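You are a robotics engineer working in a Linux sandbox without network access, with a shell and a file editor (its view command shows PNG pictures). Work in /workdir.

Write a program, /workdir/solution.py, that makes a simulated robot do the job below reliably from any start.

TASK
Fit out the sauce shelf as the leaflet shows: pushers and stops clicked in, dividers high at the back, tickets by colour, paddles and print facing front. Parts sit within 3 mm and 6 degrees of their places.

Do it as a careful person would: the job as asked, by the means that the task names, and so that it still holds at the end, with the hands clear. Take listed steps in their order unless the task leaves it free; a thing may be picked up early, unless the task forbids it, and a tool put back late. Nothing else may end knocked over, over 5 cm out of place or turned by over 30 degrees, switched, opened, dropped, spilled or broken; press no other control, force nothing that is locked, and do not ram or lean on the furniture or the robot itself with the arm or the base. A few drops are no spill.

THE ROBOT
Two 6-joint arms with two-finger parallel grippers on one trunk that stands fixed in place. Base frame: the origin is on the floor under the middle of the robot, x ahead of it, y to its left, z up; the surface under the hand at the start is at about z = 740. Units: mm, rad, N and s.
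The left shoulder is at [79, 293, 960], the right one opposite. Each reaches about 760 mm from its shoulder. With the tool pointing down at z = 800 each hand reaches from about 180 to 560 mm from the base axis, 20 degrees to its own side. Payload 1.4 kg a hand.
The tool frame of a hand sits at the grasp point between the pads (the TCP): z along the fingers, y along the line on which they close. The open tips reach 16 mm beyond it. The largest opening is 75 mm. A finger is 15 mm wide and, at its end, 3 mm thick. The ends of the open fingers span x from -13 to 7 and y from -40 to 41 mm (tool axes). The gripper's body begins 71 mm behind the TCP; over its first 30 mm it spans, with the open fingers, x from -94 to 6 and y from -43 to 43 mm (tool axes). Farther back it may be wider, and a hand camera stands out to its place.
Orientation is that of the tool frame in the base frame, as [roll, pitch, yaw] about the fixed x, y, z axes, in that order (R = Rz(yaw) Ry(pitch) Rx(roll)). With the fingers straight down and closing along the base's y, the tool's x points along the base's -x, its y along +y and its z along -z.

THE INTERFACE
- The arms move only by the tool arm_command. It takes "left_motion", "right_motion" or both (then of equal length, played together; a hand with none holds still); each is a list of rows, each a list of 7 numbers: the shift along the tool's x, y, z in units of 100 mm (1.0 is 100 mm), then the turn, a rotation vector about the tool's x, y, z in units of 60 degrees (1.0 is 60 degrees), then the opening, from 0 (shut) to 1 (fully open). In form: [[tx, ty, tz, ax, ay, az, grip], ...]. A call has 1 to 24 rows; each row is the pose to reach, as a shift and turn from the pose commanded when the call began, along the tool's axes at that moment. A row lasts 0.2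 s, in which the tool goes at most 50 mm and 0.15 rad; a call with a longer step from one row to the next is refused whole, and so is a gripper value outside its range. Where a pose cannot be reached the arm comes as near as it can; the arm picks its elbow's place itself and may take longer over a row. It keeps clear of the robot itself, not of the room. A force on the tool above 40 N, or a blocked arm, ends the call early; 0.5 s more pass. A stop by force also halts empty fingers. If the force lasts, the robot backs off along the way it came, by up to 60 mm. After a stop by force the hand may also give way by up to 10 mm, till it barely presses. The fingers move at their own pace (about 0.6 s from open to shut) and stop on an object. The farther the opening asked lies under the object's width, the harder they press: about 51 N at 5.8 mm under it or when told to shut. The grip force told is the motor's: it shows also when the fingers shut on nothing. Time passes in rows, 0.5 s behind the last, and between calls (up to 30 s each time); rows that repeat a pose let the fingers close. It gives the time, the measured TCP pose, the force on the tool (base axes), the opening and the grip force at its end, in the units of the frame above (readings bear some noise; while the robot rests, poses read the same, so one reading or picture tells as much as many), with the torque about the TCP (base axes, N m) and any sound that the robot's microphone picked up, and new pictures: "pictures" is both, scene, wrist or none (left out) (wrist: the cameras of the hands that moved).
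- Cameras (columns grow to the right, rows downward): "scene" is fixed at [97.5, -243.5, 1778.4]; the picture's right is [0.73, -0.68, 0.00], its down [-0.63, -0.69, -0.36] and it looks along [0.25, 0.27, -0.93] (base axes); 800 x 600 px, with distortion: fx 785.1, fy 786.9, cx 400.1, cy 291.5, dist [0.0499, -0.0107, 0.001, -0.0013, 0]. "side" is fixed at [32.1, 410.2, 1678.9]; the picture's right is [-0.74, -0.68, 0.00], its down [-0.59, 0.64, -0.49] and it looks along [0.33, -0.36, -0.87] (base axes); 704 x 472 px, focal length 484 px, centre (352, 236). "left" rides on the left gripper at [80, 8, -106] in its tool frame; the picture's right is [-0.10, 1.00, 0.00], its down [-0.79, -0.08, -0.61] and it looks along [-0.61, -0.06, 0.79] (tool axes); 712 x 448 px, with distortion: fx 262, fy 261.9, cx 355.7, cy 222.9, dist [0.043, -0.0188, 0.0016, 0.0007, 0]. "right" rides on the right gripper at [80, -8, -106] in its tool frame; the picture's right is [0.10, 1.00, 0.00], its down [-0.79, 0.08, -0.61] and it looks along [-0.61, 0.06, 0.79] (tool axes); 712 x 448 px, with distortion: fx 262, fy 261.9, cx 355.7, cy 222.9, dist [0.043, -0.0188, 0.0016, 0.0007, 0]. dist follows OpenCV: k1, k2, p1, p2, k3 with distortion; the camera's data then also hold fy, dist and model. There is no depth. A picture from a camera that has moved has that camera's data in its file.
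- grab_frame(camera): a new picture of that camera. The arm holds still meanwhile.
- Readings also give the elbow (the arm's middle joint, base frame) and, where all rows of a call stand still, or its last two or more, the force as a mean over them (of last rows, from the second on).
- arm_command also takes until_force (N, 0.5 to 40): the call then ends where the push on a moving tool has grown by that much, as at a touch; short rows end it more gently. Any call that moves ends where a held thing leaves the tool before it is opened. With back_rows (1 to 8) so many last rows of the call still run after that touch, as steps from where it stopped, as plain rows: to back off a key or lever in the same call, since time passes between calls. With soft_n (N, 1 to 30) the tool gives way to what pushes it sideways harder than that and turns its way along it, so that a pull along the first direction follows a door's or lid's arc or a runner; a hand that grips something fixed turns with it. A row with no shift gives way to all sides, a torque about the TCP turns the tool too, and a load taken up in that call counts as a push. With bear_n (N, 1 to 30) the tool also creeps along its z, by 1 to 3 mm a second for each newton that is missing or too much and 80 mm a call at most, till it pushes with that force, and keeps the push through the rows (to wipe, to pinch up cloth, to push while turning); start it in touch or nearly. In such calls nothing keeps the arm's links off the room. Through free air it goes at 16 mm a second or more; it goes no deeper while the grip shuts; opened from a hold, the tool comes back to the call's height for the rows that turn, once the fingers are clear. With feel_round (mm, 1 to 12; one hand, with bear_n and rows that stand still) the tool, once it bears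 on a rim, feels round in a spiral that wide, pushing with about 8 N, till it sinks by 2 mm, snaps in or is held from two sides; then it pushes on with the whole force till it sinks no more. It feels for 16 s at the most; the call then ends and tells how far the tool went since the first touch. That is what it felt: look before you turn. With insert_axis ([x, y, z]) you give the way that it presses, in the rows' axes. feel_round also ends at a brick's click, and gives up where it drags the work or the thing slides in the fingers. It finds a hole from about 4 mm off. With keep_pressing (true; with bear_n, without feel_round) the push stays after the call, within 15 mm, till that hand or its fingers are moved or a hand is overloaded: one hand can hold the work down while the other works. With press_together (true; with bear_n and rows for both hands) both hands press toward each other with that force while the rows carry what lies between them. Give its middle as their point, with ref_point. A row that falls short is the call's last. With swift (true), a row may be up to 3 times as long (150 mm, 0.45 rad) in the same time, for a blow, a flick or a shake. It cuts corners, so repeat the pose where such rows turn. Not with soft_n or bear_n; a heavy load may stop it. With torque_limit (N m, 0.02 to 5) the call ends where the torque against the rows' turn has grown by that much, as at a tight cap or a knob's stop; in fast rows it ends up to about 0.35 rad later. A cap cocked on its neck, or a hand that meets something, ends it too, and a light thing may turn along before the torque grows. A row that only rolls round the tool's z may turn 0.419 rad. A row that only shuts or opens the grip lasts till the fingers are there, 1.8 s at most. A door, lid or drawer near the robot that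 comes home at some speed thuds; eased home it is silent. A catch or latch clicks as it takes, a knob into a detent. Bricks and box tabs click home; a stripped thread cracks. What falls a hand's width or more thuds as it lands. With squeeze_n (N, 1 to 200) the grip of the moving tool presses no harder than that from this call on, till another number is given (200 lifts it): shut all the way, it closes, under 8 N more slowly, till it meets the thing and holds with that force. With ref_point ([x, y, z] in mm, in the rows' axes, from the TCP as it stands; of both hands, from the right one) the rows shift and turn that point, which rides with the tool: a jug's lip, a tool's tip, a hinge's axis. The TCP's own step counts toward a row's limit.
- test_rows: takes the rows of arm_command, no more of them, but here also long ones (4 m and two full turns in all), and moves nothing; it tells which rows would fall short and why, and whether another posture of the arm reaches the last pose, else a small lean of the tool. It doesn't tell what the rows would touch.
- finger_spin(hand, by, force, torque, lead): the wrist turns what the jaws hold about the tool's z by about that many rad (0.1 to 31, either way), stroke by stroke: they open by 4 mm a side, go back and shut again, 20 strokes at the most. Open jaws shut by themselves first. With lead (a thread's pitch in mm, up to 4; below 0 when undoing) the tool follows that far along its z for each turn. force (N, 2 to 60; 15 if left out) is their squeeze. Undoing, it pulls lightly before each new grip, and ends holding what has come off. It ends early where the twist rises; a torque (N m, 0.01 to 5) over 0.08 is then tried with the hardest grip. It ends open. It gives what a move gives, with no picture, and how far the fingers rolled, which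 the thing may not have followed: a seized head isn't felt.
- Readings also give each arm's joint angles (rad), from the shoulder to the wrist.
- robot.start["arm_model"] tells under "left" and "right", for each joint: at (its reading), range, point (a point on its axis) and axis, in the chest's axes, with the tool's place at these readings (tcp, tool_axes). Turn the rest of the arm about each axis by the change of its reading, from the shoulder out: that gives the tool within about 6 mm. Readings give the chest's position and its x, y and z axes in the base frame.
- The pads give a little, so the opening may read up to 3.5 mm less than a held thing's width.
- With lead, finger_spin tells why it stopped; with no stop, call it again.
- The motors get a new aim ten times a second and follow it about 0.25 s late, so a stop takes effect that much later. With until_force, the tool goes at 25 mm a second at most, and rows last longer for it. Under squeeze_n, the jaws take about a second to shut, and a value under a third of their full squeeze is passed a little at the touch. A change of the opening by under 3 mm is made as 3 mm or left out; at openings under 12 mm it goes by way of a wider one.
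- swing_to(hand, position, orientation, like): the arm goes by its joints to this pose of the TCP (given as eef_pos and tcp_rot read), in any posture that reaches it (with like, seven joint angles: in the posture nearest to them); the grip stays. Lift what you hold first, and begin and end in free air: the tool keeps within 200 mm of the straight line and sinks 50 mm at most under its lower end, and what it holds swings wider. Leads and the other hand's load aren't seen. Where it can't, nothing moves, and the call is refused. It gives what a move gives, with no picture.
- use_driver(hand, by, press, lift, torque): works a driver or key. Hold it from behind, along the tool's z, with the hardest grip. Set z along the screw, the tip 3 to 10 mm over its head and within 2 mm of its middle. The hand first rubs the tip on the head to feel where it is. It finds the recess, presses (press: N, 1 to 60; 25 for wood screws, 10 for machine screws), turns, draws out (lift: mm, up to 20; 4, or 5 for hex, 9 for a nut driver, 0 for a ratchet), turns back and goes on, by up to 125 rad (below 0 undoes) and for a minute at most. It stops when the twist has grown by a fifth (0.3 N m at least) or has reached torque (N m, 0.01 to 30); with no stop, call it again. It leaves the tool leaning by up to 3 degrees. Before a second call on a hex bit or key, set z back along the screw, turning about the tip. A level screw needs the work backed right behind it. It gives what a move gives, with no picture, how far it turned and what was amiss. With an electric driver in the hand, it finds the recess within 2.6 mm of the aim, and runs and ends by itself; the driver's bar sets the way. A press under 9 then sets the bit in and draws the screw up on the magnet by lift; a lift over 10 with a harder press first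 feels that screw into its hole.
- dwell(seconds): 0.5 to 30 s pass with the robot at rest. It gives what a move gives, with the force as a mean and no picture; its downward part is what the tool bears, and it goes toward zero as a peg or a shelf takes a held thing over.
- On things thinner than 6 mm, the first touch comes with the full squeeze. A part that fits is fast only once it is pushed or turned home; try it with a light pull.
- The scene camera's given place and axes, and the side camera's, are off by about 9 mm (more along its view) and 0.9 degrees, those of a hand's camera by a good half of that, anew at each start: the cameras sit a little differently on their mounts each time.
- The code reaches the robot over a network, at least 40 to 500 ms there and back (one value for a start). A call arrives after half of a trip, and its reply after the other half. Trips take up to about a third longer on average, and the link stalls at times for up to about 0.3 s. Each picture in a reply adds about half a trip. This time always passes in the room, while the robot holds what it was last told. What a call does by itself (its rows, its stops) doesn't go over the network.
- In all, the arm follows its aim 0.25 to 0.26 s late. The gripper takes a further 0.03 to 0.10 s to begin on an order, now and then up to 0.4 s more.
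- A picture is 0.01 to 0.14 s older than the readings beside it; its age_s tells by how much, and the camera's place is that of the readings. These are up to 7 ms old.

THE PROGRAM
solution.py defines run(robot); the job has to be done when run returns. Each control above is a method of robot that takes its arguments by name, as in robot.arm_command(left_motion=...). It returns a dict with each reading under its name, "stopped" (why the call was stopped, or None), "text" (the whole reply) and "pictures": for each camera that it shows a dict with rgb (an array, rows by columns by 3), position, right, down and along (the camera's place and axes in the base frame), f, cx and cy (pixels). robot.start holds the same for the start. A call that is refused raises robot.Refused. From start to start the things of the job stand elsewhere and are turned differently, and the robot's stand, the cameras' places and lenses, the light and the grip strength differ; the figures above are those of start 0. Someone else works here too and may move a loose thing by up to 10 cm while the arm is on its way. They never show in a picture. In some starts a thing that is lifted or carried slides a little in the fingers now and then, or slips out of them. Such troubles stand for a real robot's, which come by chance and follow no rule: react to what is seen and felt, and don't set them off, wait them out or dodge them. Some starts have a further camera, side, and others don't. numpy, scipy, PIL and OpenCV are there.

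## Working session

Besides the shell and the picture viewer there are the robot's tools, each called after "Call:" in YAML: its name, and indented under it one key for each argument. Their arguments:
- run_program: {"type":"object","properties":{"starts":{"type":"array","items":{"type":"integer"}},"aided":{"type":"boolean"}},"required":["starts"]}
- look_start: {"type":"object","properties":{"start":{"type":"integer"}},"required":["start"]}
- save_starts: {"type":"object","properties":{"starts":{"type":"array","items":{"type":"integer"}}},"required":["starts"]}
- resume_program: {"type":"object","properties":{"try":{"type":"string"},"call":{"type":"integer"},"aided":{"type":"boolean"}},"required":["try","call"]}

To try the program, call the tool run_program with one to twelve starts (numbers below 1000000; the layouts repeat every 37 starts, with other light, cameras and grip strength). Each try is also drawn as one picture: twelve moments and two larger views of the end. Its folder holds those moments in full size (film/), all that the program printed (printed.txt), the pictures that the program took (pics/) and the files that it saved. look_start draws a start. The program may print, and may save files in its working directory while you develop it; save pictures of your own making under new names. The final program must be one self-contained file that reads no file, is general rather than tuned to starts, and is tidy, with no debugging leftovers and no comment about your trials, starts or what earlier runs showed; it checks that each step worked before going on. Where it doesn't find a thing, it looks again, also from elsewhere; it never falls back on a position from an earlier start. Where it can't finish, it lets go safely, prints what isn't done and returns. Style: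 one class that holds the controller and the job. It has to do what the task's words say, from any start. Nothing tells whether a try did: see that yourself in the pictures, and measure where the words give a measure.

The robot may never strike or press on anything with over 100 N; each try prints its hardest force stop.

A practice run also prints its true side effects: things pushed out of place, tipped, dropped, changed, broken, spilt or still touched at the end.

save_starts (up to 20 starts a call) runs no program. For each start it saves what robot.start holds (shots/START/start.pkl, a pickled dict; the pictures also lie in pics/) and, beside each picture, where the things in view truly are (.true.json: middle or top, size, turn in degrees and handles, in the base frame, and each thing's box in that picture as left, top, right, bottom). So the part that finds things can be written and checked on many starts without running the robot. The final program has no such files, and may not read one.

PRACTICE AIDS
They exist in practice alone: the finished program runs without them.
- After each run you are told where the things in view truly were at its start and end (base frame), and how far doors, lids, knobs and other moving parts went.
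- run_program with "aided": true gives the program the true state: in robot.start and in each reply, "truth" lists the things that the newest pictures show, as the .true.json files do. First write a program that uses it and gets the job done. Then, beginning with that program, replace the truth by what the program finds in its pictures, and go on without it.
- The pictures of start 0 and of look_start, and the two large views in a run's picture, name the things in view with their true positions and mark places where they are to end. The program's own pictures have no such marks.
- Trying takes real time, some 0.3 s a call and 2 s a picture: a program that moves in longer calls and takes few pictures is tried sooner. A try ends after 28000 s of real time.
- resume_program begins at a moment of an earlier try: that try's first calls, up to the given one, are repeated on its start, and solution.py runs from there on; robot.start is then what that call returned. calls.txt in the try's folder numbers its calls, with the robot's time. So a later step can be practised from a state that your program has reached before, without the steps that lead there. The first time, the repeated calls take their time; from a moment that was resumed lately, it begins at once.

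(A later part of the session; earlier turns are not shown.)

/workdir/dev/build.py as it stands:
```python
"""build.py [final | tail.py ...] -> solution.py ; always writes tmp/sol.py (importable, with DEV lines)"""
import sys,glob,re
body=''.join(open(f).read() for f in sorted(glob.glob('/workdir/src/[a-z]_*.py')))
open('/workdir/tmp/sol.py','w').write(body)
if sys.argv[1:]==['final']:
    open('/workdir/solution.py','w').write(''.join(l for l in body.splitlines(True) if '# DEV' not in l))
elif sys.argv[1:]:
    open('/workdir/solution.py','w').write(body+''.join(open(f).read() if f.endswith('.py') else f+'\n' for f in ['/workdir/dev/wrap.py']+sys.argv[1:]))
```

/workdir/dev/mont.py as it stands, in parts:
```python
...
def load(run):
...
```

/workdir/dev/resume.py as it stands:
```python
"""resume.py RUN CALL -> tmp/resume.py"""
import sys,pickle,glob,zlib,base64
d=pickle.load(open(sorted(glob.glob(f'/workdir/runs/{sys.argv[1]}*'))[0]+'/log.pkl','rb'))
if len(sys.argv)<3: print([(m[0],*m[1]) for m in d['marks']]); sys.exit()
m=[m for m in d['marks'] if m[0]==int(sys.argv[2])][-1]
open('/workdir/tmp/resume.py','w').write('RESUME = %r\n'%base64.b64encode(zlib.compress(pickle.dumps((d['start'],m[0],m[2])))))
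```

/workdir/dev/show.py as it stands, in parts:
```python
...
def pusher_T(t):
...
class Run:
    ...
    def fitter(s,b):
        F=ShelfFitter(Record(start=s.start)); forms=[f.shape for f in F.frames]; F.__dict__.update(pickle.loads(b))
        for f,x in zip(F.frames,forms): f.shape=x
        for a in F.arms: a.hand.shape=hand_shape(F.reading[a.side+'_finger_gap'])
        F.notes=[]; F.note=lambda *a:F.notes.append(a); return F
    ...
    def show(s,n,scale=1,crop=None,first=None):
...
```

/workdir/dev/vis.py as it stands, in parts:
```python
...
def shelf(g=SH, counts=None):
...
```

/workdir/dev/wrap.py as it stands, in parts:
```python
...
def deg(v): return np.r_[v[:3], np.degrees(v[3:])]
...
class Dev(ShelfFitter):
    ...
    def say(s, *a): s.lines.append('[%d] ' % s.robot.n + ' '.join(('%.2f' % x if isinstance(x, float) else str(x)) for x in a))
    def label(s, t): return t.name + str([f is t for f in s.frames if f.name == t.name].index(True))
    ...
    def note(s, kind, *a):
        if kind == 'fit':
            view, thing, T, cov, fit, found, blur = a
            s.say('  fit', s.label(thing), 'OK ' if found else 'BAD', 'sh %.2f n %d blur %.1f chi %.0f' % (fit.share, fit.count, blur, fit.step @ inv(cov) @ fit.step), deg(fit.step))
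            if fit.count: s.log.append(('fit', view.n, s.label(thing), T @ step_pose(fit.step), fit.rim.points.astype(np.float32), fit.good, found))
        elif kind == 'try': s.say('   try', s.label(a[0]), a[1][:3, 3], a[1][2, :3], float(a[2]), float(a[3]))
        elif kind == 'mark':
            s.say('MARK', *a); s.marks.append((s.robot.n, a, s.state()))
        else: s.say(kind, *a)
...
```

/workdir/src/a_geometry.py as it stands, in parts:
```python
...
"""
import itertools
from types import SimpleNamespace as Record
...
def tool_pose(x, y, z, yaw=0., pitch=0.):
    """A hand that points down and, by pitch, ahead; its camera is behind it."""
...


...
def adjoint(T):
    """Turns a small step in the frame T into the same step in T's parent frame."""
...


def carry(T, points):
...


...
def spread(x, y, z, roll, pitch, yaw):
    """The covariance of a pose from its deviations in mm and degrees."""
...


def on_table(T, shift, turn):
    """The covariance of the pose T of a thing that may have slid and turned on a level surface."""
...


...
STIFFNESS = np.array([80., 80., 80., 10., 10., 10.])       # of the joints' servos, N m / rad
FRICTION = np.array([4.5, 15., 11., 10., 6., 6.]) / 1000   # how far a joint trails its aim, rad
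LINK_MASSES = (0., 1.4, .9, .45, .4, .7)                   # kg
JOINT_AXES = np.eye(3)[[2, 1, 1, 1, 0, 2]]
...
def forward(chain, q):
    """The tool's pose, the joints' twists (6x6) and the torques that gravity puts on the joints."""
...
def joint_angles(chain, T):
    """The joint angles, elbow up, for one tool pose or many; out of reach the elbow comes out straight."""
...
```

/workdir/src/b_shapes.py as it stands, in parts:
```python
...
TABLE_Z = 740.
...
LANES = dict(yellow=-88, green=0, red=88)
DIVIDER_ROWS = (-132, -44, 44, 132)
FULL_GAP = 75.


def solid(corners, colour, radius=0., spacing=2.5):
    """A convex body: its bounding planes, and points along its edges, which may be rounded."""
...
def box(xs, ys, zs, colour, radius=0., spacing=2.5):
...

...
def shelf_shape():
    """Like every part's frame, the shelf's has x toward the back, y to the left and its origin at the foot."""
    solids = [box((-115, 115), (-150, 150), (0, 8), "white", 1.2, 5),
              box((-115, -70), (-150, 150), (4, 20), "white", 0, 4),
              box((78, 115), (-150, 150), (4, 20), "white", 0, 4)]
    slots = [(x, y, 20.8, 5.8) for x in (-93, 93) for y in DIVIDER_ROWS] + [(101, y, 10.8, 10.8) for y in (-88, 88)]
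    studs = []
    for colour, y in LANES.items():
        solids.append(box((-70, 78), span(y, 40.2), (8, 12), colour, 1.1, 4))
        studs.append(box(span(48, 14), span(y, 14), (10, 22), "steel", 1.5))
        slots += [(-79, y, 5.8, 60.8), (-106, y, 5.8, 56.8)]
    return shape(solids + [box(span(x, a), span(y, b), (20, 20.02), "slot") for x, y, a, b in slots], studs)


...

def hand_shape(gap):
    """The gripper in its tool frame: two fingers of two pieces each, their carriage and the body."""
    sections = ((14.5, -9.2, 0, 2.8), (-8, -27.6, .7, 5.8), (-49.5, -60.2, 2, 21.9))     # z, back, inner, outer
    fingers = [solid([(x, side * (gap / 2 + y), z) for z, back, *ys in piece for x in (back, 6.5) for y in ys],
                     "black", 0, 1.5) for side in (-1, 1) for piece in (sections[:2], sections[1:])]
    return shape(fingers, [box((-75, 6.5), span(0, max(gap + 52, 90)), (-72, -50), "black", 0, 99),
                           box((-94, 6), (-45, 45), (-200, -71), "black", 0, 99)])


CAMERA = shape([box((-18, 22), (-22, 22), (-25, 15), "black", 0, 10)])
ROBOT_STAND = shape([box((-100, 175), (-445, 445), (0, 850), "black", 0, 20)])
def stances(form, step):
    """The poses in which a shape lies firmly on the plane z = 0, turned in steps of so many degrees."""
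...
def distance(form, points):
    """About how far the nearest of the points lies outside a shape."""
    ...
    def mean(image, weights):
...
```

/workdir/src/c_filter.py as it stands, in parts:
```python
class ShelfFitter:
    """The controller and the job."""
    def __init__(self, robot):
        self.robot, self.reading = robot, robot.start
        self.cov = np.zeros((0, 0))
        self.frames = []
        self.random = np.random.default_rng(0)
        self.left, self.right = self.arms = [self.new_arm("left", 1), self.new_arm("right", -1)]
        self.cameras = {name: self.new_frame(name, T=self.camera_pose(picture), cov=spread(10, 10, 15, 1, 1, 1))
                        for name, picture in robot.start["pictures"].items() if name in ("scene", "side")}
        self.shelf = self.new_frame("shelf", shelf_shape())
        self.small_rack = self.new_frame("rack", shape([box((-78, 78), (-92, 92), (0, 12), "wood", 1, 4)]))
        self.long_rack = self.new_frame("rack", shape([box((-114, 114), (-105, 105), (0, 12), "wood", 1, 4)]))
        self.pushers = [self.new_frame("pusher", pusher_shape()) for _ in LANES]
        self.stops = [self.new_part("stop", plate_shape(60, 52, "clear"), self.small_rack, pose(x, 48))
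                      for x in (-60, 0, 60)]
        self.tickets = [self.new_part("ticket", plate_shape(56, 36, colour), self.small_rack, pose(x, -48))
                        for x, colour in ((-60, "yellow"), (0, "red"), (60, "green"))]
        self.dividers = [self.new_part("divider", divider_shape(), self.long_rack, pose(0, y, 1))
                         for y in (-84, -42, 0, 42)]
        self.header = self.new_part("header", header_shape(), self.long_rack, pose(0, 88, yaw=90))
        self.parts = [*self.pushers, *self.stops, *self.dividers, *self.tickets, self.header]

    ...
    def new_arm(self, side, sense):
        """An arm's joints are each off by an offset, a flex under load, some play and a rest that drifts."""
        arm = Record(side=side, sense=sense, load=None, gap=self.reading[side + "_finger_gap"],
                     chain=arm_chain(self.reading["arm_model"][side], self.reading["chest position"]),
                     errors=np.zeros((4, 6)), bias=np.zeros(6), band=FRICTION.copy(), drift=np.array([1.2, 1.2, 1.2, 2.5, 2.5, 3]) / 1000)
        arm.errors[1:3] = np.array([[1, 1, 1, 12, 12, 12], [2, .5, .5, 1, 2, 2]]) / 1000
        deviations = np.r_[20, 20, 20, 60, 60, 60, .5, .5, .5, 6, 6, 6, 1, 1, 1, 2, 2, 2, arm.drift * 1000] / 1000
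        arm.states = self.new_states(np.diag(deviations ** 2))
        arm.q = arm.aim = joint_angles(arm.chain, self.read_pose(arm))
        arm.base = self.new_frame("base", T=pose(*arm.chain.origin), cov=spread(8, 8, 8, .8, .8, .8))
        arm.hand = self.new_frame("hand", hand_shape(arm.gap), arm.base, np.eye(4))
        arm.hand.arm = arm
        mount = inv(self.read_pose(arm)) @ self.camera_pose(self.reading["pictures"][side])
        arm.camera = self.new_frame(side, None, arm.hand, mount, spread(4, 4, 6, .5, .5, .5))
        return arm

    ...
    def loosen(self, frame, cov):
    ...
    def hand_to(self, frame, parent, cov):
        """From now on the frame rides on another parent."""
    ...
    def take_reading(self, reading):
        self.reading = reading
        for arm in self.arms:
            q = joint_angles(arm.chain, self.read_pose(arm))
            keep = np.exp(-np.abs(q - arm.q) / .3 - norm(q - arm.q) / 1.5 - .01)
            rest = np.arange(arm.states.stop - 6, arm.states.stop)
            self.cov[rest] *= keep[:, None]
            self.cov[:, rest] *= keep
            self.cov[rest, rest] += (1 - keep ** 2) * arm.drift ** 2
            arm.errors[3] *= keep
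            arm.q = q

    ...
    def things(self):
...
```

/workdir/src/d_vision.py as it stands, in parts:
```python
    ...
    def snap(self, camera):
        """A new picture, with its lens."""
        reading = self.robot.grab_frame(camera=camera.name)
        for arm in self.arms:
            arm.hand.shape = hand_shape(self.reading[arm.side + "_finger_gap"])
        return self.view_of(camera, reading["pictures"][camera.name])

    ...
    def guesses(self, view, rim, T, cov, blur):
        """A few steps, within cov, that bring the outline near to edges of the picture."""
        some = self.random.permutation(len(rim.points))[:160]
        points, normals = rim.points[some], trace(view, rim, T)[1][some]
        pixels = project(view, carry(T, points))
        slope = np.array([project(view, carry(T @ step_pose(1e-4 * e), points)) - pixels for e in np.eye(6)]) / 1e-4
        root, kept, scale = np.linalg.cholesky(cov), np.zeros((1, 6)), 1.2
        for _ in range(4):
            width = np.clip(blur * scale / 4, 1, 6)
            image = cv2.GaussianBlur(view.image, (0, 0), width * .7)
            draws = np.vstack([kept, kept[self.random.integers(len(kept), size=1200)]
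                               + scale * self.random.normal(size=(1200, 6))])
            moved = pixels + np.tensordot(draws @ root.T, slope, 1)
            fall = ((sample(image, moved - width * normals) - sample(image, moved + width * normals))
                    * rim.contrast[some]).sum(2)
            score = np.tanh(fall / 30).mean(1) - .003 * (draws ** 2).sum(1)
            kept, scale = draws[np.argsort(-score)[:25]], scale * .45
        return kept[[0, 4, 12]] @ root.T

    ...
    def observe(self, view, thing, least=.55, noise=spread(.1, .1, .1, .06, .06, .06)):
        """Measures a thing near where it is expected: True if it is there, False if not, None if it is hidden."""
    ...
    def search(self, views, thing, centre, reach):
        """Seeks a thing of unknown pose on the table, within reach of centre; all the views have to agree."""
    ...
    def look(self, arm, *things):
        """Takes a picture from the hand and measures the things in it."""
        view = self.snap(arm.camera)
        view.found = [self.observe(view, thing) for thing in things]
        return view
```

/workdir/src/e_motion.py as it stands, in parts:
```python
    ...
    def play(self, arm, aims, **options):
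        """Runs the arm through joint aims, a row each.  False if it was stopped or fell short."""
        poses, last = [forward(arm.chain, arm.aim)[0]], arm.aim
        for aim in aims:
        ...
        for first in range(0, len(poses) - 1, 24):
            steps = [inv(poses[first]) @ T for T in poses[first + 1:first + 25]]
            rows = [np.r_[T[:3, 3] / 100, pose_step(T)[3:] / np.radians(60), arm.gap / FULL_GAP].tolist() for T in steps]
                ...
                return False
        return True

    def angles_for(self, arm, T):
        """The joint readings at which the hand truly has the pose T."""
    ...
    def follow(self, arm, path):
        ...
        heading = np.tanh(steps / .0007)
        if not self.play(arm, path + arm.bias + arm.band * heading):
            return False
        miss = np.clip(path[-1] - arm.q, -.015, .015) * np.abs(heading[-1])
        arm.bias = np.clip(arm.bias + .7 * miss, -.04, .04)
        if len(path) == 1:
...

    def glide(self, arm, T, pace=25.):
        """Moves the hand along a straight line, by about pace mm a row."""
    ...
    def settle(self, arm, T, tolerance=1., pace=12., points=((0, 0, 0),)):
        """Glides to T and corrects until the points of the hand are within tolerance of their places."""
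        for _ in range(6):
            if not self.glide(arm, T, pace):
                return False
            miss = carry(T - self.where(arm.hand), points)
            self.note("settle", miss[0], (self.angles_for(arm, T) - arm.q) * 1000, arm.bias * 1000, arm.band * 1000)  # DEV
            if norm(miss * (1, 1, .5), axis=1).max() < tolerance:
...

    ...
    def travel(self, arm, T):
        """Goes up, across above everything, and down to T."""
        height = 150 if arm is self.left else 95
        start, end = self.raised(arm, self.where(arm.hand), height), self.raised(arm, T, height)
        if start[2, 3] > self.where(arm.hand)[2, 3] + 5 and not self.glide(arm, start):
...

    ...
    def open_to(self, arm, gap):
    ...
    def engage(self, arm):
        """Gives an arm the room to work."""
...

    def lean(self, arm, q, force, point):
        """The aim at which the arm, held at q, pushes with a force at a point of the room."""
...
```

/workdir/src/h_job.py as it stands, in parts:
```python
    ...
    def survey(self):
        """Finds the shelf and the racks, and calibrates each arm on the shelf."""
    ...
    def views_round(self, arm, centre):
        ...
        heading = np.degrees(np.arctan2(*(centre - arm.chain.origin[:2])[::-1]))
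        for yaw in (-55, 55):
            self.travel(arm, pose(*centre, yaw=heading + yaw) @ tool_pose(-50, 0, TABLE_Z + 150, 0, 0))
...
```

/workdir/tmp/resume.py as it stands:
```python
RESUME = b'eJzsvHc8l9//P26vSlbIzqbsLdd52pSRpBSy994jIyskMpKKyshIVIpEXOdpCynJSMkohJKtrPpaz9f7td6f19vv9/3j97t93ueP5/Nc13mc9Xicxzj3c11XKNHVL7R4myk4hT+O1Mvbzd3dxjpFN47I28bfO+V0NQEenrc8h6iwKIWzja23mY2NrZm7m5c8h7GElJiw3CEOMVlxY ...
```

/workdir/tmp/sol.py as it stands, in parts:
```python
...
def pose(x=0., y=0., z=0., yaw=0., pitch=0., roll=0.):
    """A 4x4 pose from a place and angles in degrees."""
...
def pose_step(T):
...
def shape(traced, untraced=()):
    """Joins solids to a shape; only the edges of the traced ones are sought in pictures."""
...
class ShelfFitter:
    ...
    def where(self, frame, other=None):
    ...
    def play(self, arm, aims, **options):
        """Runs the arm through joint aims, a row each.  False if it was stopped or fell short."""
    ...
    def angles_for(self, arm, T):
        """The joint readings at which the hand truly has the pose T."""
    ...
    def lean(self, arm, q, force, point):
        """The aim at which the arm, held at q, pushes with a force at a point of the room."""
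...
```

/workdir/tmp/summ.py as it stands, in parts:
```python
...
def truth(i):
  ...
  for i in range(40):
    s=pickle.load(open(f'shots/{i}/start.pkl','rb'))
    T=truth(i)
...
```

Call:
resume_program:
  try: "010_start0"
  call: 64

```text
start 0: the program ran to its end; ended at 195 s after 87 calls; force stops 0; side effects: lanes stop is still touched; picture: runs/013_start0/film.png
truly, at the start (base frame, mm): lane divider middle [400.0, 281.0, 775.0], turned -90.0 degrees; lane divider middle [400.0, 323.0, 775.0], turned -90.0 degrees; lane divider middle [400.0, 365.0, 775.0], turned -90.0 degrees; lane divider middle [400.0, 407.0, 775.0], turned -90.0 degrees; marinara ticket middle [465.0, -283.0, 758.0], turned -90.0 degrees; pesto ticket middle [525.0, -283.0, 758.0], turned -90.0 degrees; alfredo ticket middle [405.0, -283.0, 758.0], turned -90.0 degrees; header sign middle [400.0, 453.0, 800.0], turned 0.0 degrees; pusher middle [302.0, -149.0, 769.0], turned -97.0 degrees; front stop middle [405.0, -187.0, 766.0], turned -90.0 degrees; pusher middle [259.0, -238.0, 769.0], turned -63.0 degrees; front stop middle [465.0, -187.0, 766.0], turned -90.0 degrees; pusher middle [307.0, -332.0, 759.0], turned -147.0 degrees; front stop middle [525.0, -187.0, 766.0], turned -90.0 degrees; sauce shelf middle [410.0, 60.0, 752.0], turned -90.0 degrees; punch carrier middle [445.0, -685.0, 751.0], turned -90.0 degrees
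truly, at the end (base frame, mm): lane divider middle [400.0, 281.0, 775.0], turned -90.0 degrees; lane divider middle [400.0, 323.0, 775.0], turned -90.0 degrees; lane divider middle [400.0, 365.0, 775.0], turned -90.0 degrees; lane divider middle [400.0, 407.0, 775.0], turned -90.0 degrees; marinara ticket middle [465.0, -283.0, 758.0], turned -90.0 degrees; pesto ticket middle [525.0, -283.0, 758.0], turned -90.0 degrees; alfredo ticket middle [405.0, -283.0, 758.0], turned -90.0 degrees; header sign middle [400.0, 453.0, 800.0], turned 0.0 degrees; pusher middle [302.0, -149.0, 769.0], turned -97.0 degrees; front stop middle [331.0, -28.0, 776.0], turned -90.0 degrees; pusher middle [259.0, -238.0, 769.0], turned -63.0 degrees; front stop middle [465.0, -187.0, 766.0], turned -90.0 degrees; pusher middle [307.0, -332.0, 759.0], turned -147.0 degrees; front stop middle [525.0, -187.0, 766.0], turned -90.0 degrees; sauce shelf middle [410.0, 60.0, 752.0], turned -90.0 degrees; sealed dip cup middle [285.0, 598.0, 760.0], turned -90.0 degrees
0 [ 1.4 -0.7 -1.3 -0. ] [ 0.5 -0.6 -3.4 -0.1]
0 [-3.2  0.3  0.8 -0.1] [-1.3  0.5  0.6  0.2] [-1.5  0.7  0.7  0.2] [-1.4  0.6  0.7  0.1] [ 3.1  0.3  1.  -0.3] [ 3.5 -0.5  0.7 -0.2] [ 3.7 -0.3  1.  -0.3] [ 2.9  0.6  1.1 -0.1] [ 3.2 -0.4  1.1 -0.3]
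0 [-1.7 -3.3  0.6  0.3] [-1.2 -2.8  0.9  0.1] [2.5 1.4 0.9 0.1] [ 1.3  1.  -0.9  0.2] [ 0.6 -0.6 -2.1  0.2]
0 [ 3.4  2.1  0.8 -0.1] [ 3.8  1.7  1.  -0.1] [2.9 2.2 1.  0. ] [2.7 1.5 0.9 0. ] [-0.   1.1  0.3  0. ] [ 1.8  0.4  1.  -0.2] [-1.1 -3.  -0.5 -0.2] [-0.1 -2.7 -0.9 -0.4] [-0.6 -1.9 -0.6 -0.2]
0.6 [ 1.1 -1.3 -0.8  0.1] [-0.  -0.1 -1.8 -0.1] [ 0.1 -0.3 -2.3 -0. ]
0.6 [-2.1  0.6  0.9 -0.3] [ 0.5 -1.2 -1.6 -0.5] [ 0.8 -1.1 -1.7 -0.3] [ 0.1 -0.2 -1.7 -0. ] [ 0.1  0.  -2.1 -0.2]
0.6 [-2.6 -6.   0.7  0.1] [-1.  -3.5  0.7 -0.1] [ 0.4  0.2 -4.2 -0.3]
0.6 [ 0.7  0.6 -3.  -0.3]
1.2 [ 0.7 -1.3 -1.4  0.1] [-0.7  0.5 -3.4  0.2]
1.2 [-4.6  1.8  0.6 -0.1] [-0.2 -0.8  0.3  0. ] [ 0.4 -1.3 -1.2 -0. ] [ 0.8 -1.2 -1.3  0. ] [ 0.5 -1.3 -1.7 -0. ] [-0.4  0.3 -2.1 -0.1]
1.2 [-1.9 -4.9  0.7  0.1] [ 1.1 -1.4 -3.2 -0.1]
1.2 [ 2.3  1.1  0.7 -0.1] [ 3.1  1.1  0.5 -0.1] [2.4 0.5 0.6 0.1] [-0.6 -0.5 -1.7  0.1] [-0.7 -0.8 -3.8  0. ]
   3 [  0.79  -0.32 -10.48   0.02] [-0.3, 0.3, 4.7] []
   6 [  0.46   0.43 -10.39  -0.04] [0.3, -1.0, 5.2] []
   10 [  0.27   0.73 -10.62   0.09] [-1.7, -1.0, 9.1] []
   14 [  0.6    0.56 -10.32   0.06] [-1.5, -1.5, 12.6] []
   18 [ 2.13 -0.08 -9.59 -0.14] [1.3, 2.1, 16.5] []
   22 [ 2.36 -0.01 -9.39 -0.04] [-1.5, 0.7, 20.3] []
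   26 [ 1.49  0.44 -9.33  0.08] [-1.4, -2.6, 24.4] []
   30 [ -0.12  -1.4  -12.04   0.08] [-0.9, -0.2, 27.0] []
   15 [  0.64   0.06 -10.46   0.01] [-4.6, -3.6, 14.1] []
   0 [  0.95  -0.5  -11.84   0.03] [-3.0, -2.0, 3.2] []
[  0.04   0.03 -11.48   0.08]
calls 151 robot t 194.4 real 95 in calls 93
```

```bash
cd /workdir && ls runs/013_start0 runs/013_start0/film; grep -ril "click\|heard\|sound" runs/013_start0 --include=*.txt --include=*.json; python -c "
import cv2; im=cv2.imread('runs/013_start0/film.png'); print(im.shape); cv2.imwrite('tmp/a.png',im[im.shape[0]//2:])"; python -c "
import json; d=json.load(open('/workdir/shots/0/pics/000_scene.true.json')); print([k for k in d]); print(d['things'][-2:])"
```

```text
runs/013_start0:
calls.txt
film
film.png
log.pkl
log.txt
pics
printed.txt
solution.py

runs/013_start0/film:
00_104s.png
01_110s.png
02_117s.png
03_123s.png
04_130s.png
05_139s.png
06_154s.png
07_163s.png
08_172s.png
09_181s.png
10_191s.png
11_195s.png
(1000, 1280, 3)
['time_s', 'things']
[{'name': 'sauce shelf', 'centre': [410.0, 60.0, 752.0], 'size': [300.0, 230.0, 24.0], 'yaw': -90.0, 'tilt': 0, 'foot_top_z': [740.0, 764.0], 'box': [280, 147, 543, 396]}, {'name': 'punch carrier', 'centre': [445.0, -685.0, 751.0], 'size': [256.0, 112.0, 22.0], 'yaw': -90.0, 'tilt': 0, 'foot_top_z': [740.0, 762.0], 'box': [789, 562, 810, 576]}]
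```

View /workdir/tmp/a.png

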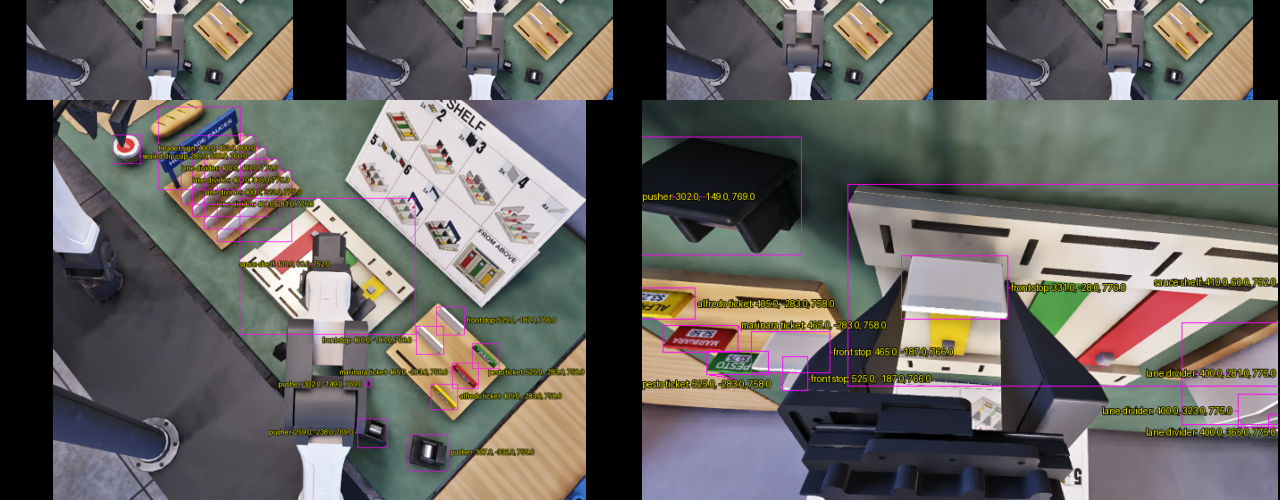

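```bash
cd /workdir && tail -13 runs/013_start0/calls.txt | head -4; cat > dev/x2.py <<'EOF'
def main(F):
    arm = F.right; part = arm.load; S = F.shelf.T @ pose(-79, -88, 20)
    goal = lambda x, y, h, a=0: S @ pose(x, y, h, a) @ inv(part.T)
    err = lambda: deg(pose_step(inv(S) @ F.where(part)))[[0, 1, 2, 5]]
    extra = lambda: [l for l in F.reading['text'].split('\n') if not l.startswith(('left', 'right', 'chest', 't:'))]
    q = F.angles_for(arm, goal(0, 0, -2)); push = np.zeros(2)
    for k in range(8):
        if err()[2] < -2: break
        push += -.2 * np.clip(err()[:2], -2, 2)
        F.play(arm, [F.lean(arm, q, [*(push + np.array(r)), -3], S[:3, 3]) for r in [(1, 0), (0, 1), (-1, 0), (0, -1), (0, 0)]])
    q = F.angles_for(arm, goal(0, 0, -11))
    for f in (0, 1, 2, 3, -4, 0, 3, 6, 0, -4, 0, 5, 10, 0, -4, 0, 8, 16, 8, 0, -4, 0, 10, 20, 28, 15, 0, -4, -6, -8, 0):
        F.play(arm, np.linspace(arm.aim, F.lean(arm, q, [0, 0, -f], S[:3, 3]), 3)[1:]); print('  ', f, err(), F.reading['right_contact_force'][2], extra())
EOF
python dev/build.py tmp/resume.py dev/x2.py
```

```text
139 183.1 s arm_command
140 184.7 s arm_command
141 185.6 s arm_command
142 186.6 s arm_command
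```

Call:
resume_program:
  try: "010_start0"
  call: 64

```text
start 0: the program ran to its end; ended at 141 s after 34 calls; force stops 0; side effects: lanes stop is still touched; picture: runs/014_start0/film.png
truly, at the start (base frame, mm): lane divider middle [400.0, 281.0, 775.0], turned -90.0 degrees; lane divider middle [400.0, 323.0, 775.0], turned -90.0 degrees; lane divider middle [400.0, 365.0, 775.0], turned -90.0 degrees; lane divider middle [400.0, 407.0, 775.0], turned -90.0 degrees; marinara ticket middle [465.0, -283.0, 758.0], turned -90.0 degrees; pesto ticket middle [525.0, -283.0, 758.0], turned -90.0 degrees; alfredo ticket middle [405.0, -283.0, 758.0], turned -90.0 degrees; header sign middle [400.0, 453.0, 800.0], turned 0.0 degrees; pusher middle [302.0, -149.0, 769.0], turned -97.0 degrees; front stop middle [405.0, -187.0, 766.0], turned -90.0 degrees; pusher middle [259.0, -238.0, 769.0], turned -63.0 degrees; front stop middle [465.0, -187.0, 766.0], turned -90.0 degrees; pusher middle [307.0, -332.0, 759.0], turned -147.0 degrees; front stop middle [525.0, -187.0, 766.0], turned -90.0 degrees; sauce shelf middle [410.0, 60.0, 752.0], turned -90.0 degrees; punch carrier middle [445.0, -685.0, 751.0], turned -90.0 degrees
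truly, at the end (base frame, mm): lane divider middle [400.0, 281.0, 775.0], turned -90.0 degrees; lane divider middle [400.0, 323.0, 775.0], turned -90.0 degrees; lane divider middle [400.0, 365.0, 775.0], turned -90.0 degrees; lane divider middle [400.0, 407.0, 775.0], turned -90.0 degrees; marinara ticket middle [465.0, -283.0, 758.0], turned -90.0 degrees; pesto ticket middle [525.0, -283.0, 758.0], turned -90.0 degrees; alfredo ticket middle [405.0, -283.0, 758.0], turned -90.0 degrees; header sign middle [400.0, 453.0, 800.0], turned 0.0 degrees; pusher middle [302.0, -149.0, 769.0], turned -97.0 degrees; front stop middle [331.0, -28.0, 776.0], turned -90.0 degrees; pusher middle [259.0, -238.0, 769.0], turned -63.0 degrees; front stop middle [465.0, -187.0, 766.0], turned -90.0 degrees; pusher middle [307.0, -332.0, 759.0], turned -147.0 degrees; front stop middle [525.0, -187.0, 766.0], turned -90.0 degrees; sauce shelf middle [410.0, 60.0, 752.0], turned -90.0 degrees; sealed dip cup middle [285.0, 598.0, 760.0], turned -90.0 degrees
   0 [ 1.43  0.34 -5.08 -0.06] 0.2 []
   1 [ 1.61 -1.28 -7.95 -0.28] -0.4 []
   2 [ 1.55 -0.61 -8.48 -0.26] 1.8 []
   3 [ 1.58 -0.64 -9.46 -0.26] 1.5 []
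   -4 [-0.06  1.1  -8.67  0.11] -0.9 []
   0 [ 1.66  0.25 -8.03 -0.11] 0.8 []
   3 [ 1.44 -0.73 -8.93 -0.18] 1.5 []
   6 [ 0.32  0.3  -9.43  0.02] 4.1 []
   0 [ 0.84  0.03 -9.81 -0.08] 0.4 []
   -4 [ 0.55  0.26 -8.21 -0.06] -2.5 []
   0 [ 1.27 -0.12 -8.1  -0.1 ] 1.0 []
   5 [ 0.72 -0.3  -9.69  0.03] 4.9 []
   10 [  0.88   0.09 -10.13   0.04] 7.7 ['heard: snap']
   0 [ -0.34   0.85 -11.26   0.08] -0.1 []
   -4 [  0.9   -0.96 -11.79  -0.32] -3.7 []
   0 [ -0.13   0.2  -11.36   0.04] -1.1 []
   8 [  1.83  -0.19 -10.35  -0.25] 7.0 []
   16 [ 2.12 -0.22 -9.76 -0.17] 12.3 []
   8 [ -0.08   0.79 -10.28  -0.01] 6.3 []
   0 [  0.38   0.14 -11.37  -0.03] -1.3 []
   -4 [  0.41  -0.35 -11.81  -0.15] -5.6 []
   0 [  0.98  -0.38 -11.46  -0.17] -0.3 []
   10 [  1.18  -0.14 -10.16  -0.12] 7.1 []
   20 [ 1.66  0.41 -9.09 -0.12] 16.9 []
   28 [ 0.    0.25 -9.36  0.09] 23.6 []
   15 [ 0.73  0.69 -9.91  0.  ] 12.3 []
   0 [  1.38  -0.55 -11.18  -0.21] -1.4 []
   -4 [  0.89  -0.6  -11.84  -0.31] -4.7 []
   -6 [  0.29  -0.6  -12.26  -0.15] -5.5 []
   -8 [ -0.23  -0.43 -12.61  -0.19] -7.8 []
   0 [  0.06   0.54 -11.44  -0.02] -1.2 []
calls 98 robot t 140.6 real 40 in calls 40
```

```bash
cd /workdir
python - <<'EOF'
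s=open('src/b_shapes.py').read()
s=s.replace('(0, 8), "white"','(2, 10), "white"').replace('(4, 20), "white"','(6, 22), "white"').replace('(8, 12), colour','(10, 14), colour').replace('(10, 22), "steel"','(12, 24), "steel"').replace('(20, 20.02)','(22, 22.02)')
old=s[s.index('def hand_shape'):s.index('CAMERA = ')]
s=s.replace(old,'''def hand_shape(gap, sense):
    """The gripper in its tool frame: two fingers, each with a root and a toothed bar, and the body."""
    sections = ((14.5, -9.2, 0, 2.8), (-8, -27.6, .7, 5.8), (-49.5, -60.2, 2, 21.9))     # z, back, inner, outer
    fingers = [solid([(x, side * (gap / 2 + y), z) for z, back, *ys in piece for x in (back, 6.5) for y in ys],
                     "black", 0, 1.5) for side in (-1, 1) for piece in (sections[:2], sections[1:])]
    rest = [box((-94, 6), (-43, 43), (-200, -71), "black")]
    for side, xs in ((sense, (-25, -10)), (-sense, (-78, -63))):
        rest += [box((-78, 0), side * np.add(gap / 2, (2, 25)), (-72, -49), "black"),
                 box(xs, side * np.add(gap / 2, (-42, 2)), (-72, -56), "black")]
    return shape(fingers, rest)


''')
s=s.replace("def hand_shape","@functools.lru_cache(maxsize=None)\ndef hand_shape")
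open('src/b_shapes.py','w').write(s)
s=open('src/a_geometry.py').read(); open('src/a_geometry.py','w').write(s.replace("import itertools","import functools\nimport itertools"))
s=open('src/c_filter.py').read(); s=s.replace("hand_shape(arm.gap)","hand_shape(arm.gap, sense)")
s=s.replace("        self.reading = reading\n","        self.reading = reading\n        self.snaps += \"snap\" in str(reading.get(\"heard\"))\n").replace("        self.frames = []\n","        self.frames, self.snaps = [], 0\n")
open('src/c_filter.py','w').write(s)
s=open('src/d_vision.py').read(); s=s.replace('hand_shape(self.reading[arm.side + "_finger_gap"])','hand_shape(self.reading[arm.side + "_finger_gap"], arm.sense)'); open('src/d_vision.py','w').write(s)
s=open('dev/show.py').read(); s=s.replace("'_finger_gap'])","'_finger_gap'],a.sense)"); open('dev/show.py','w').write(s)
s=open('src/e_motion.py').read()
s=s.replace('''        height = 150 if arm is self.left else 95
''','''        way = np.linspace(self.where(arm.hand)[:2, 3], T[:2, 3], 8)
        corners = np.vstack([[*way[0], TABLE_Z + 50]] + [carry(self.where(thing), thing.shape.corners) for thing in self.things()])
        height = corners[norm(corners[:, None, :2] - way, axis=2).min(1) < 200, 2].max() - TABLE_Z + 24
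''')
old=s[s.index("        arm.bias = np.clip("):s.index("        return True\n\n    def glide")]
s=s.replace(old,"        arm.bias = np.clip(arm.bias + .45 * miss, -.04, .04)\n").replace("arm.band * heading","TRAIL * heading").replace(", arm.band * 1000","").replace("range(6):\n            if not self.glide","range(4):\n            if not self.glide")
old=s[s.index("    def lean"):]
s=s.replace(old,'''    def lean(self, arm, q, forces, points):
        """The aim at which the arm, held at q, pushes with forces at points of the room."""
        wrench = np.c_[np.atleast_2d(forces), np.cross(np.atleast_2d(points), forces)].sum(0)
        return q + arm.bias + forward(arm.chain, q)[1].T @ wrench / 1000 / STIFFNESS

''')
open('src/e_motion.py','w').write(s)
s=open('src/a_geometry.py').read()
s=s.replace("LINK_MASSES =","TRAIL = np.array([2.5, 14., 8., 6., 6., 5.]) / 1000\nLINK_MASSES =")
open('src/a_geometry.py','w').write(s)
s=open('src/c_filter.py').read(); s=s.replace(" band=FRICTION.copy(),",""); open('src/c_filter.py','w').write(s)
EOF
cat >> src/b_shapes.py <<'EOF'

# ---------------------------------------------------------------- how the parts are held and seated

def grasps(*holds):
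    """Tool poses in a part's frame, all round each hold: (place of the pads, yaw of the hand, width, cost)."""
    return [Record(T=tool_pose(*place, yaw + turn, pitch) @ pose(3, 0, -3), width=width, cost=cost)
            for place, yaw, width, cost in holds for turn in (0, 180) for pitch in np.arange(-135, 136, 7.5)]


KINDS = dict(
    pusher=Record(depth=10, clicks=True, feet=[(0, -15, 0), (0, 15, 0)], wiggle=.7,
                  grasps=grasps(((4, 0, 36), 0, 34, 0), ((-19.5, 0, 48), 0, 52, 1))),
    stop=Record(depth=12, clicks=True, feet=[(0, -30, 0), (0, 30, 0)], wiggle=.7,
                grasps=grasps(((0, 0, 42), 0, 60, 0))),
    ticket=Record(depth=12, clicks=False, feet=[(0, -28, 0), (0, 28, 0)], wiggle=.7,
                  grasps=grasps(((0, 0, 31), 0, 56, 0))),
    divider=Record(depth=11, clicks=False, feet=[(-93, 0, 0), (93, 0, 0)], wiggle=1.1,
                   grasps=grasps(((10, 0, 50), 0, 5, 0), ((38, 0, 57), 0, 5, .3), ((-35, 0, 42), 0, 5, .6))),
    header=Record(depth=12, clicks=False, feet=[(0, -88, 0), (0, 88, 0)], wiggle=1.1,
                  grasps=grasps(*(((0, y, 108), 90, 10, abs(y) / 50) for y in (-60, -30, 0, 30, 60)))))

EOF
cat > src/f_plan.py <<'EOF'
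    # ------------------------------------------------------------ planning

    def posture_costs(self, arm, hands):
        """How awkward each hand pose is; infinite where the arm cannot take it, or not lift from it."""
        shift = pose(*arm.chain.origin) @ inv(arm.base.T)
        q = np.stack([joint_angles(arm.chain, shift @ pose(z=z) @ hands) for z in (0, 40)]) - arm.errors[0]
        margin = np.minimum(q - arm.chain.low - (0, 0, .12, 0, 0, 0), arm.chain.high - q).min((0, -1))
        pitch = np.degrees(np.arctan2(-hands[..., 2, 0], -hands[..., 2, 2]))
        usable = (margin > .1) & (np.abs(pitch) < 50) & (np.abs(hands[..., 2, 1]) < .3)
        return np.where(usable, ((pitch - 15) / 35) ** 2 + .15 / np.maximum(margin, .1), np.inf)

    def clearance(self, arm, part, place, grasp, gap):
        """The room between the hand and everything else when it holds a part at a place."""
        hand, form = place @ grasp.T, hand_shape(gap, arm.sense)
        bodies = [(form, hand), (CAMERA, hand @ pose(*arm.camera.T[:3, 3]))]
        others = [(thing.shape, self.where(thing)) for thing in self.things() if thing is not part]
        room = min(carry(T, body.corners)[:, 2].min() for body, T in bodies) - TABLE_Z
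        for other, U in others + [(part.shape, place), (ROBOT_STAND, np.eye(4))]:
            if other is ROBOT_STAND or norm((U - hand)[:2, 3]) < 330:
                for body, T in bodies:
                    room = min(room, distance(body, carry(inv(T) @ U, other.points[::2])),
                               distance(other, carry(inv(U) @ T, body.corners)))
        return room

    def rests(self, part):
        """Places where a part can be put down on its way: (holder, pose on it) pairs."""
        if part.name == "divider":
            places = [(self.shelf, pose(0, y, 11)) for y in DIVIDER_ROWS]
        elif part.name == "ticket":
            places = [(self.shelf, pose(-106, y, 10)) for y in LANES.values()]
        elif part.name == "pusher":
            spots = [(self.shelf, pose(-22, y, 14)) for y in LANES.values()]
            for x, y in itertools.product(range(200, 620, 45), range(-560, 560, 45)):
                on = np.array([[x, y, TABLE_Z + 8]])
                if (self.table @ (x, y, 1)).max() < -15 and all(
                        distance(thing.shape, carry(inv(self.where(thing)), on)) > 50
                        for thing in self.things() if thing is not part):
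                    spots.append((None, pose(x, y, TABLE_Z)))
            ways = [T for T in stances(part.shape, 30) if max(T[2, 0], T[2, 2]) > .99]
            return [(holder, spot @ way) for holder, spot in spots for way in ways]
        else:
            places = []
        return [(holder, T) for holder, T in places
                if all(norm((self.where(holder) @ T - self.where(thing))[:3, 3]) > 15 for thing in self.things())]

    def plan(self, part, goals):
        """The first move of the best way to bring a part to one of the goals on the shelf, with regrasps if need be."""
        places = [(None, self.where(part))] + [(self.shelf, T) for T in goals] + self.rests(part)
        poses = np.array([self.where(holder) @ T if holder else T for holder, T in places])
        holds = list(itertools.product(self.arms, KINDS[part.name].grasps))
        hands = poses[:, None] @ np.array([grasp.T for grasp in KINDS[part.name].grasps])
        costs = np.hstack([self.posture_costs(arm, hands) for arm in self.arms]) + [grasp.cost for _, grasp in holds]
        detour = 4 + norm(poses[:, :2, 3] - poses[0, :2, 3], axis=1) / 400
        checked = set()
        while len(checked) < 1500:
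            total, layers, best = np.r_[0, np.full(len(places) - 1, np.inf)], [], (np.inf, 0, 0)
            for moves in range(1, 5):
                taken = total[:, None] + costs
                put = taken.min(0) + costs
                layers.append((taken.argmin(0), put.argmin(1)))
                total = put.min(1) + detour
                goal = 1 + total[1:1 + len(goals)].argmin()
                best = min(best, (total[goal], moves, goal))
                total[:1 + len(goals)] = np.inf
            cost, moves, place = best
            if cost == np.inf:
                break
            steps = []
            for sources, means in layers[moves - 1::-1]:
                steps += [(place, means[place]), (sources[means[place]], means[place])]
                place = steps[-1][0]
            if checked.issuperset(steps):
                place, hold = steps[-2]
                return Record(cost=cost, part=part, arm=holds[hold][0], grasp=holds[hold][1], holder=places[place][0],
                              T=places[place][1], final=moves == 1)
            for place, hold in set(steps) - checked:
                arm, grasp = holds[hold]
                gap = grasp.width + (RELEASE_PLAY if 0 < place <= len(goals) else GRASP_PLAY)
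                room = self.clearance(arm, part, poses[place], grasp, gap)
                costs[place, hold] += 2 / min(room, 6) - 1 / 3 if room > 2 else np.inf
                checked.add((place, hold))
        return None

EOF
cat > src/g_handle.py <<'EOF'
    # ------------------------------------------------------------ handling

    def holds(self, arm):
        return abs(self.reading[arm.side + "_finger_gap"] - arm.grasp.width + 1) < 3

    def pick(self, arm, part, grasp):
        """Takes a part and lifts it clear.  False if it isn't where it was thought to be, or doesn't come along."""
        self.engage(arm)
        arm.gap, arm.grasp = min(grasp.width + GRASP_PLAY, FULL_GAP), grasp
        landmarks = [part.parent] if part.parent else [self.shelf, self.small_rack]
        self.travel(arm, pose(z=45) @ self.where(part) @ grasp.T)
        self.look(arm, *landmarks, part)
        self.glide(arm, pose(z=28) @ self.where(part) @ grasp.T, 10)
        self.settle(arm, self.where(part) @ grasp.T, 1.5, 8)
        self.look(arm, *landmarks, part)
        self.note("grasp", part.name, pose_step(grasp.T @ self.where(part, arm.hand)) * [1, 1, 1, 57, 57, 57])  # DEV
        if norm((self.where(part) @ grasp.T - self.where(arm.hand))[:3, 3]) > 2:
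            self.settle(arm, self.where(part) @ grasp.T, 1.5)
        self.open_to(arm, 0)
        if not self.holds(arm):
            return False
        self.hand_to(part, arm.hand, adjoint(grasp.T) @ spread(.7, 1, .7, 1.5, 1.5, 1.5) @ adjoint(grasp.T).T)
        arm.load = part
        self.glide(arm, pose(z=22) @ self.where(arm.hand), 6)
        self.glide(arm, pose(z=40) @ self.where(arm.hand))
        self.look(arm, part)
        self.note("held", part.name, pose_step(grasp.T @ part.T) * [1, 1, 1, 57, 57, 57], self.reading[arm.side + "_finger_gap"])  # DEV
        return self.holds(arm)

    def let_go(self, arm, holder, T):
        """Opens the hand on a part that rests at T on its holder, and draws it up."""
        part = arm.load
        self.play(arm, np.linspace(arm.aim, arm.q + arm.bias, 4)[1:])
        self.open_to(arm, arm.grasp.width + RELEASE_PLAY)
        arm.load = None
        self.put(part, holder, T, spread(.5, .5, .5, 1, 1, 1))
        self.glide(arm, pose(z=40) @ self.where(arm.hand), 10)

    def feet(self, arm, holder, T):
        """Where the feet of the held part belong, and by how much they are off."""
        feet = KINDS[arm.load.name].feet
        wanted = carry(self.where(holder) @ T, feet)
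        return wanted, carry(self.where(arm.load), feet) - wanted

    def over(self, arm, holder, T, height):
        """The hand pose that has the held part by height over its place."""
        return pose(z=height) @ (self.where(holder) @ T if holder else T) @ inv(arm.load.T)

    def wiggle(self, arm, holder, T, down, push, size):
        """Pushes each foot down and sideways while the sideways push circles once."""
        wanted, miss = self.feet(arm, holder, T)
        q = self.angles_for(arm, self.over(arm, holder, T, miss[:, 2].mean()))
        angles = self.random.uniform(0, 2 * np.pi, 2) + np.pi / 2 * np.outer(range(4), (1, self.random.choice((-1, 1))))
        circles = size * np.dstack([np.cos(angles), np.sin(angles)])
        share = .5 + np.clip((miss[:, 2] - miss[:, 2].mean()) / 3, -.5, .5)
        self.play(arm, [self.lean(arm, q, np.c_[push + circle, -down * share], wanted) for circle in [*circles, 0]])
        miss = self.feet(arm, holder, T)[1]
        self.note("wiggle", down, miss.ravel(), push.ravel(), self.reading[arm.side + "_contact_force"], self.reading.get("heard"))  # DEV
        return miss

    def seat(self, arm, holder, T):
        """Feels the held part into its place and pushes it home."""
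        part, kind = arm.load, KINDS[arm.load.name]
        snaps = self.snaps
        self.travel(arm, self.over(arm, holder, T, kind.depth + 14))
        for _ in range(6):
            self.look(arm, holder, part)
            self.settle(arm, self.over(arm, holder, T, kind.depth + 3), 1.5, 6, carry(part.T, kind.feet))
            push, miss = np.zeros((2, 2)), self.feet(arm, holder, T)[1]
            self.note("above", miss.ravel())  # DEV
            for _ in range(7):
                inside = miss[:, 2].max() < kind.depth - 3
                miss = self.wiggle(arm, holder, T, 7 if inside else 4, push, kind.wiggle)
                push = np.clip(push - .1 * np.clip(miss[:, :2], -2, 2), -1, 1)
                if miss[:, 2].max() < 4:
                    break
            self.loosen(holder, on_table(holder.T, .7, .2))
            if miss[:, 2].max() < 4:
                for force in (14, 22, 30, 36) if kind.clicks else (8,):
                    if self.snaps == snaps:
                        self.wiggle(arm, holder, T, force, 0 * push, kind.wiggle)
                if not kind.clicks or self.snaps > snaps:
                    return True
            self.play(arm, np.linspace(arm.aim, arm.q + arm.bias, 4)[1:])
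            self.glide(arm, self.over(arm, holder, T, kind.depth + 8), 6)
        return False

    def set_down(self, arm, holder, T):
        """Stands the held part on a level surface."""
        part = arm.load
        self.travel(arm, self.over(arm, holder, T, 18))
        self.look(arm, self.shelf, self.small_rack, part)
        self.settle(arm, self.over(arm, holder, T, 3), 2, 6)
        self.play(arm, [self.lean(arm, self.angles_for(arm, self.over(arm, holder, T, -1)), (0, 0, -force),
                                  self.where(part)[:3, 3]) for force in (2, 3, 4)])
        self.let_go(arm, holder, T)
        self.put(part, holder, T, on_table(T, 2.5, 3))

EOF
python - <<'EOF'
s=open('/workdir/src/b_shapes.py').read()
s=s.replace("FULL_GAP = 75.\n","FULL_GAP, GRASP_PLAY, RELEASE_PLAY = 75., 13., 8.\n"); open('/workdir/src/b_shapes.py','w').write(s)
s=open('/workdir/src/h_job.py').read()
s=s.replace('''                self.observe(view, thing)
        for arm''','''                self.observe(view, thing)
                self.loosen(thing, on_table(thing.T, 3, .7))
        for arm''')
s=s.replace("for yaw in (-55, 55):","for yaw in (-65, 0, 65):")
s+='''    def fit(self, parts, goals):
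        """Brings the parts, in any order, to the goals on the shelf."""
        parts, goals = list(parts), list(goals)
        for _ in range(5 * len(parts)):
            moves = [move for move in (self.plan(part, goals) for part in parts) if move]
            if not moves:
                break
            move = min(moves, key=lambda move: move.cost)
            self.note("move", self.label(move.part), move.arm.side, "cost", float(move.cost), move.grasp.T[:3, 3], move.grasp.T[:3, 2], "to", move.T[:3, 3], move.T[:3, 0], move.final)  # DEV
            if not self.pick(move.arm, move.part, move.grasp):
                return False
            if move.part.name == "pusher" and not move.final:
                self.set_down(move.arm, move.holder, move.T)
                continue
            if not self.seat(move.arm, move.holder, move.T):
                return False
            self.let_go(move.arm, move.holder, move.T)
            self.look(move.arm, self.shelf, move.part)
            if move.final:
                parts, goals = [part for part in parts if part is not move.part], [T for T in goals if T is not move.T]
        return not parts

'''
open('/workdir/src/h_job.py','w').write(s)
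s=open('/workdir/dev/wrap.py').read()
s=s.replace("elif kind == 'try': s.say(","elif kind == 'try': a[3] > .55 and s.say("); open('/workdir/dev/wrap.py','w').write(s)
EOF
cat > dev/x1.py <<'EOF'
def main(F, first=0):
    if not RESUME:
        F.survey()
        c = carry(F.small_rack.T, [-180, 0, 0])[:2]
        views = F.views_round(F.right, c)
        for p in F.pushers:
            if F.search(views, p, c, 260): F.observe(views[-1], p)
    steps = [(F.pushers, [pose(48, y, 14) for y in LANES.values()]), (F.stops, [pose(-79, y, 10) for y in LANES.values()]),
             (F.dividers, [pose(0, y, 11) for y in DIVIDER_ROWS])] + [([t], [pose(-106, y, 10)]) for t, y in zip(F.tickets, (-88, 88, 0))] + [([F.header], [pose(101, 0, 10)])]
    for k, (parts, goals) in enumerate(steps):
        if k < getattr(F, 'stage', 0): continue
        F.stage = k; F.note('mark', k)
        if not F.fit(parts, goals): print('failed', k); break
EOF
python dev/build.py dev/x1.py; cat > tmp/u4.py <<'EOF'
import sys,pickle,time; sys.path[:0]=['tmp','dev']
from show import *
from summ import truth
for i in [0,2,8,13,29,34]:
    s=pickle.load(open(f'shots/{i}/start.pkl','rb')); TT=truth(i); t0=time.time()
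    c=np.array([t for t in TT if 'header' in t['name']][0]['centre'][:2])+[10,-393]
    F=ShelfFitter(Record(start=s)); F.shelf.T=pose(min(c[0],470) if i!=29 else 560,c[1],740); F.small_rack.T=pose(*(c+(55,-295)),740); F.long_rack.T=pose(*(c+(-10,305)),740)
    for p,t in zip(F.pushers,[t for t in TT if t['name']=='pusher']): p.T=pusher_T(t)
    F.table=ConvexHull(np.vstack([carry(F.where(t),t.shape.corners)[:,:2] for t in F.things()])).equations
    steps = [(F.pushers, [pose(48, y, 14) for y in LANES.values()]), (F.stops, [pose(-79, y, 10) for y in LANES.values()]),
             (F.dividers, [pose(0, y, 11) for y in DIVIDER_ROWS])] + [([t], [pose(-106, y, 10)]) for t, y in zip(F.tickets, (-88, 88, 0))] + [([F.header], [pose(101, 0, 10)])]
    o=[]
    for parts,goals in steps:
        parts=list(parts); o.append('|')
        for _ in range(12):
            if not parts: break
            M=[m for m in (F.plan(p,goals) for p in parts) if m]
            if not M: o.append('FAIL'); break
            m=min(M,key=lambda m:m.cost); H=F.where(m.part)@m.grasp.T; F.put(m.part,m.holder,m.T)
            o.append('%s%d%s%s'%(m.arm.side[0],round(np.degrees(np.arctan2(-H[2,0],-H[2,2]))),'*' if m.grasp.cost else '','' if m.final else '>'))
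            if m.final: parts=[p for p in parts if p is not m.part]; goals=[T for T in goals if T is not m.T]
        F.shelf.T[0,3]=min(c[0],470)
    print(i,c,*o,'%.1fs'%(time.time()-t0))
EOF
python - <<'EOF'
s=open('/workdir/dev/x1.py').read()
s=s.replace("    steps = [","        F.table = ConvexHull(np.vstack([carry(F.where(t), t.shape.corners)[:, :2] for t in F.things()])).equations\n    steps = [",1)
open('/workdir/dev/x1.py','w').write(s)
EOF
python dev/build.py dev/x1.py; OMP_NUM_THREADS=1 python tmp/u4.py
```

```text
0 [410.  60.] | r7 r7> l15 r45> l15 | r15 r15 r23 | l15 l15 l15 l23* | r7 | r7 | r7 | l23 2.6s
2 [460. 110.] | l7 r23* r7> l15 | r15 r23 r45 | l15 l15 l15 l23* | r23 | r45 | r23 | l45 2.6s
8 [410. -90.] | r15 r7 r7 | r15 r15 r15 | l15 l15 l30 FAIL | r7 | r7 | r7 | l45 1.7s
13 [460. 110.] | l15 r45> l15 r15> r-45> l15 | r15 r23 r45 | l15 l15 l15 l23* | r23 | r45 | r23 | l45 3.7s
29 [560.  10.] | r7> r-45> l38* r45> r30* r45> r38* | r15 r23 r38 | l23 l23 l23 FAIL | r23 | r23 | r38 | FAIL 5.8s
34 [460. -90.] | r15 r45> r15 r15> r-45> r15* | r15 r15 r23 | l23 l23 l45 FAIL | r23 | r23 | r23 | FAIL 2.9s
```

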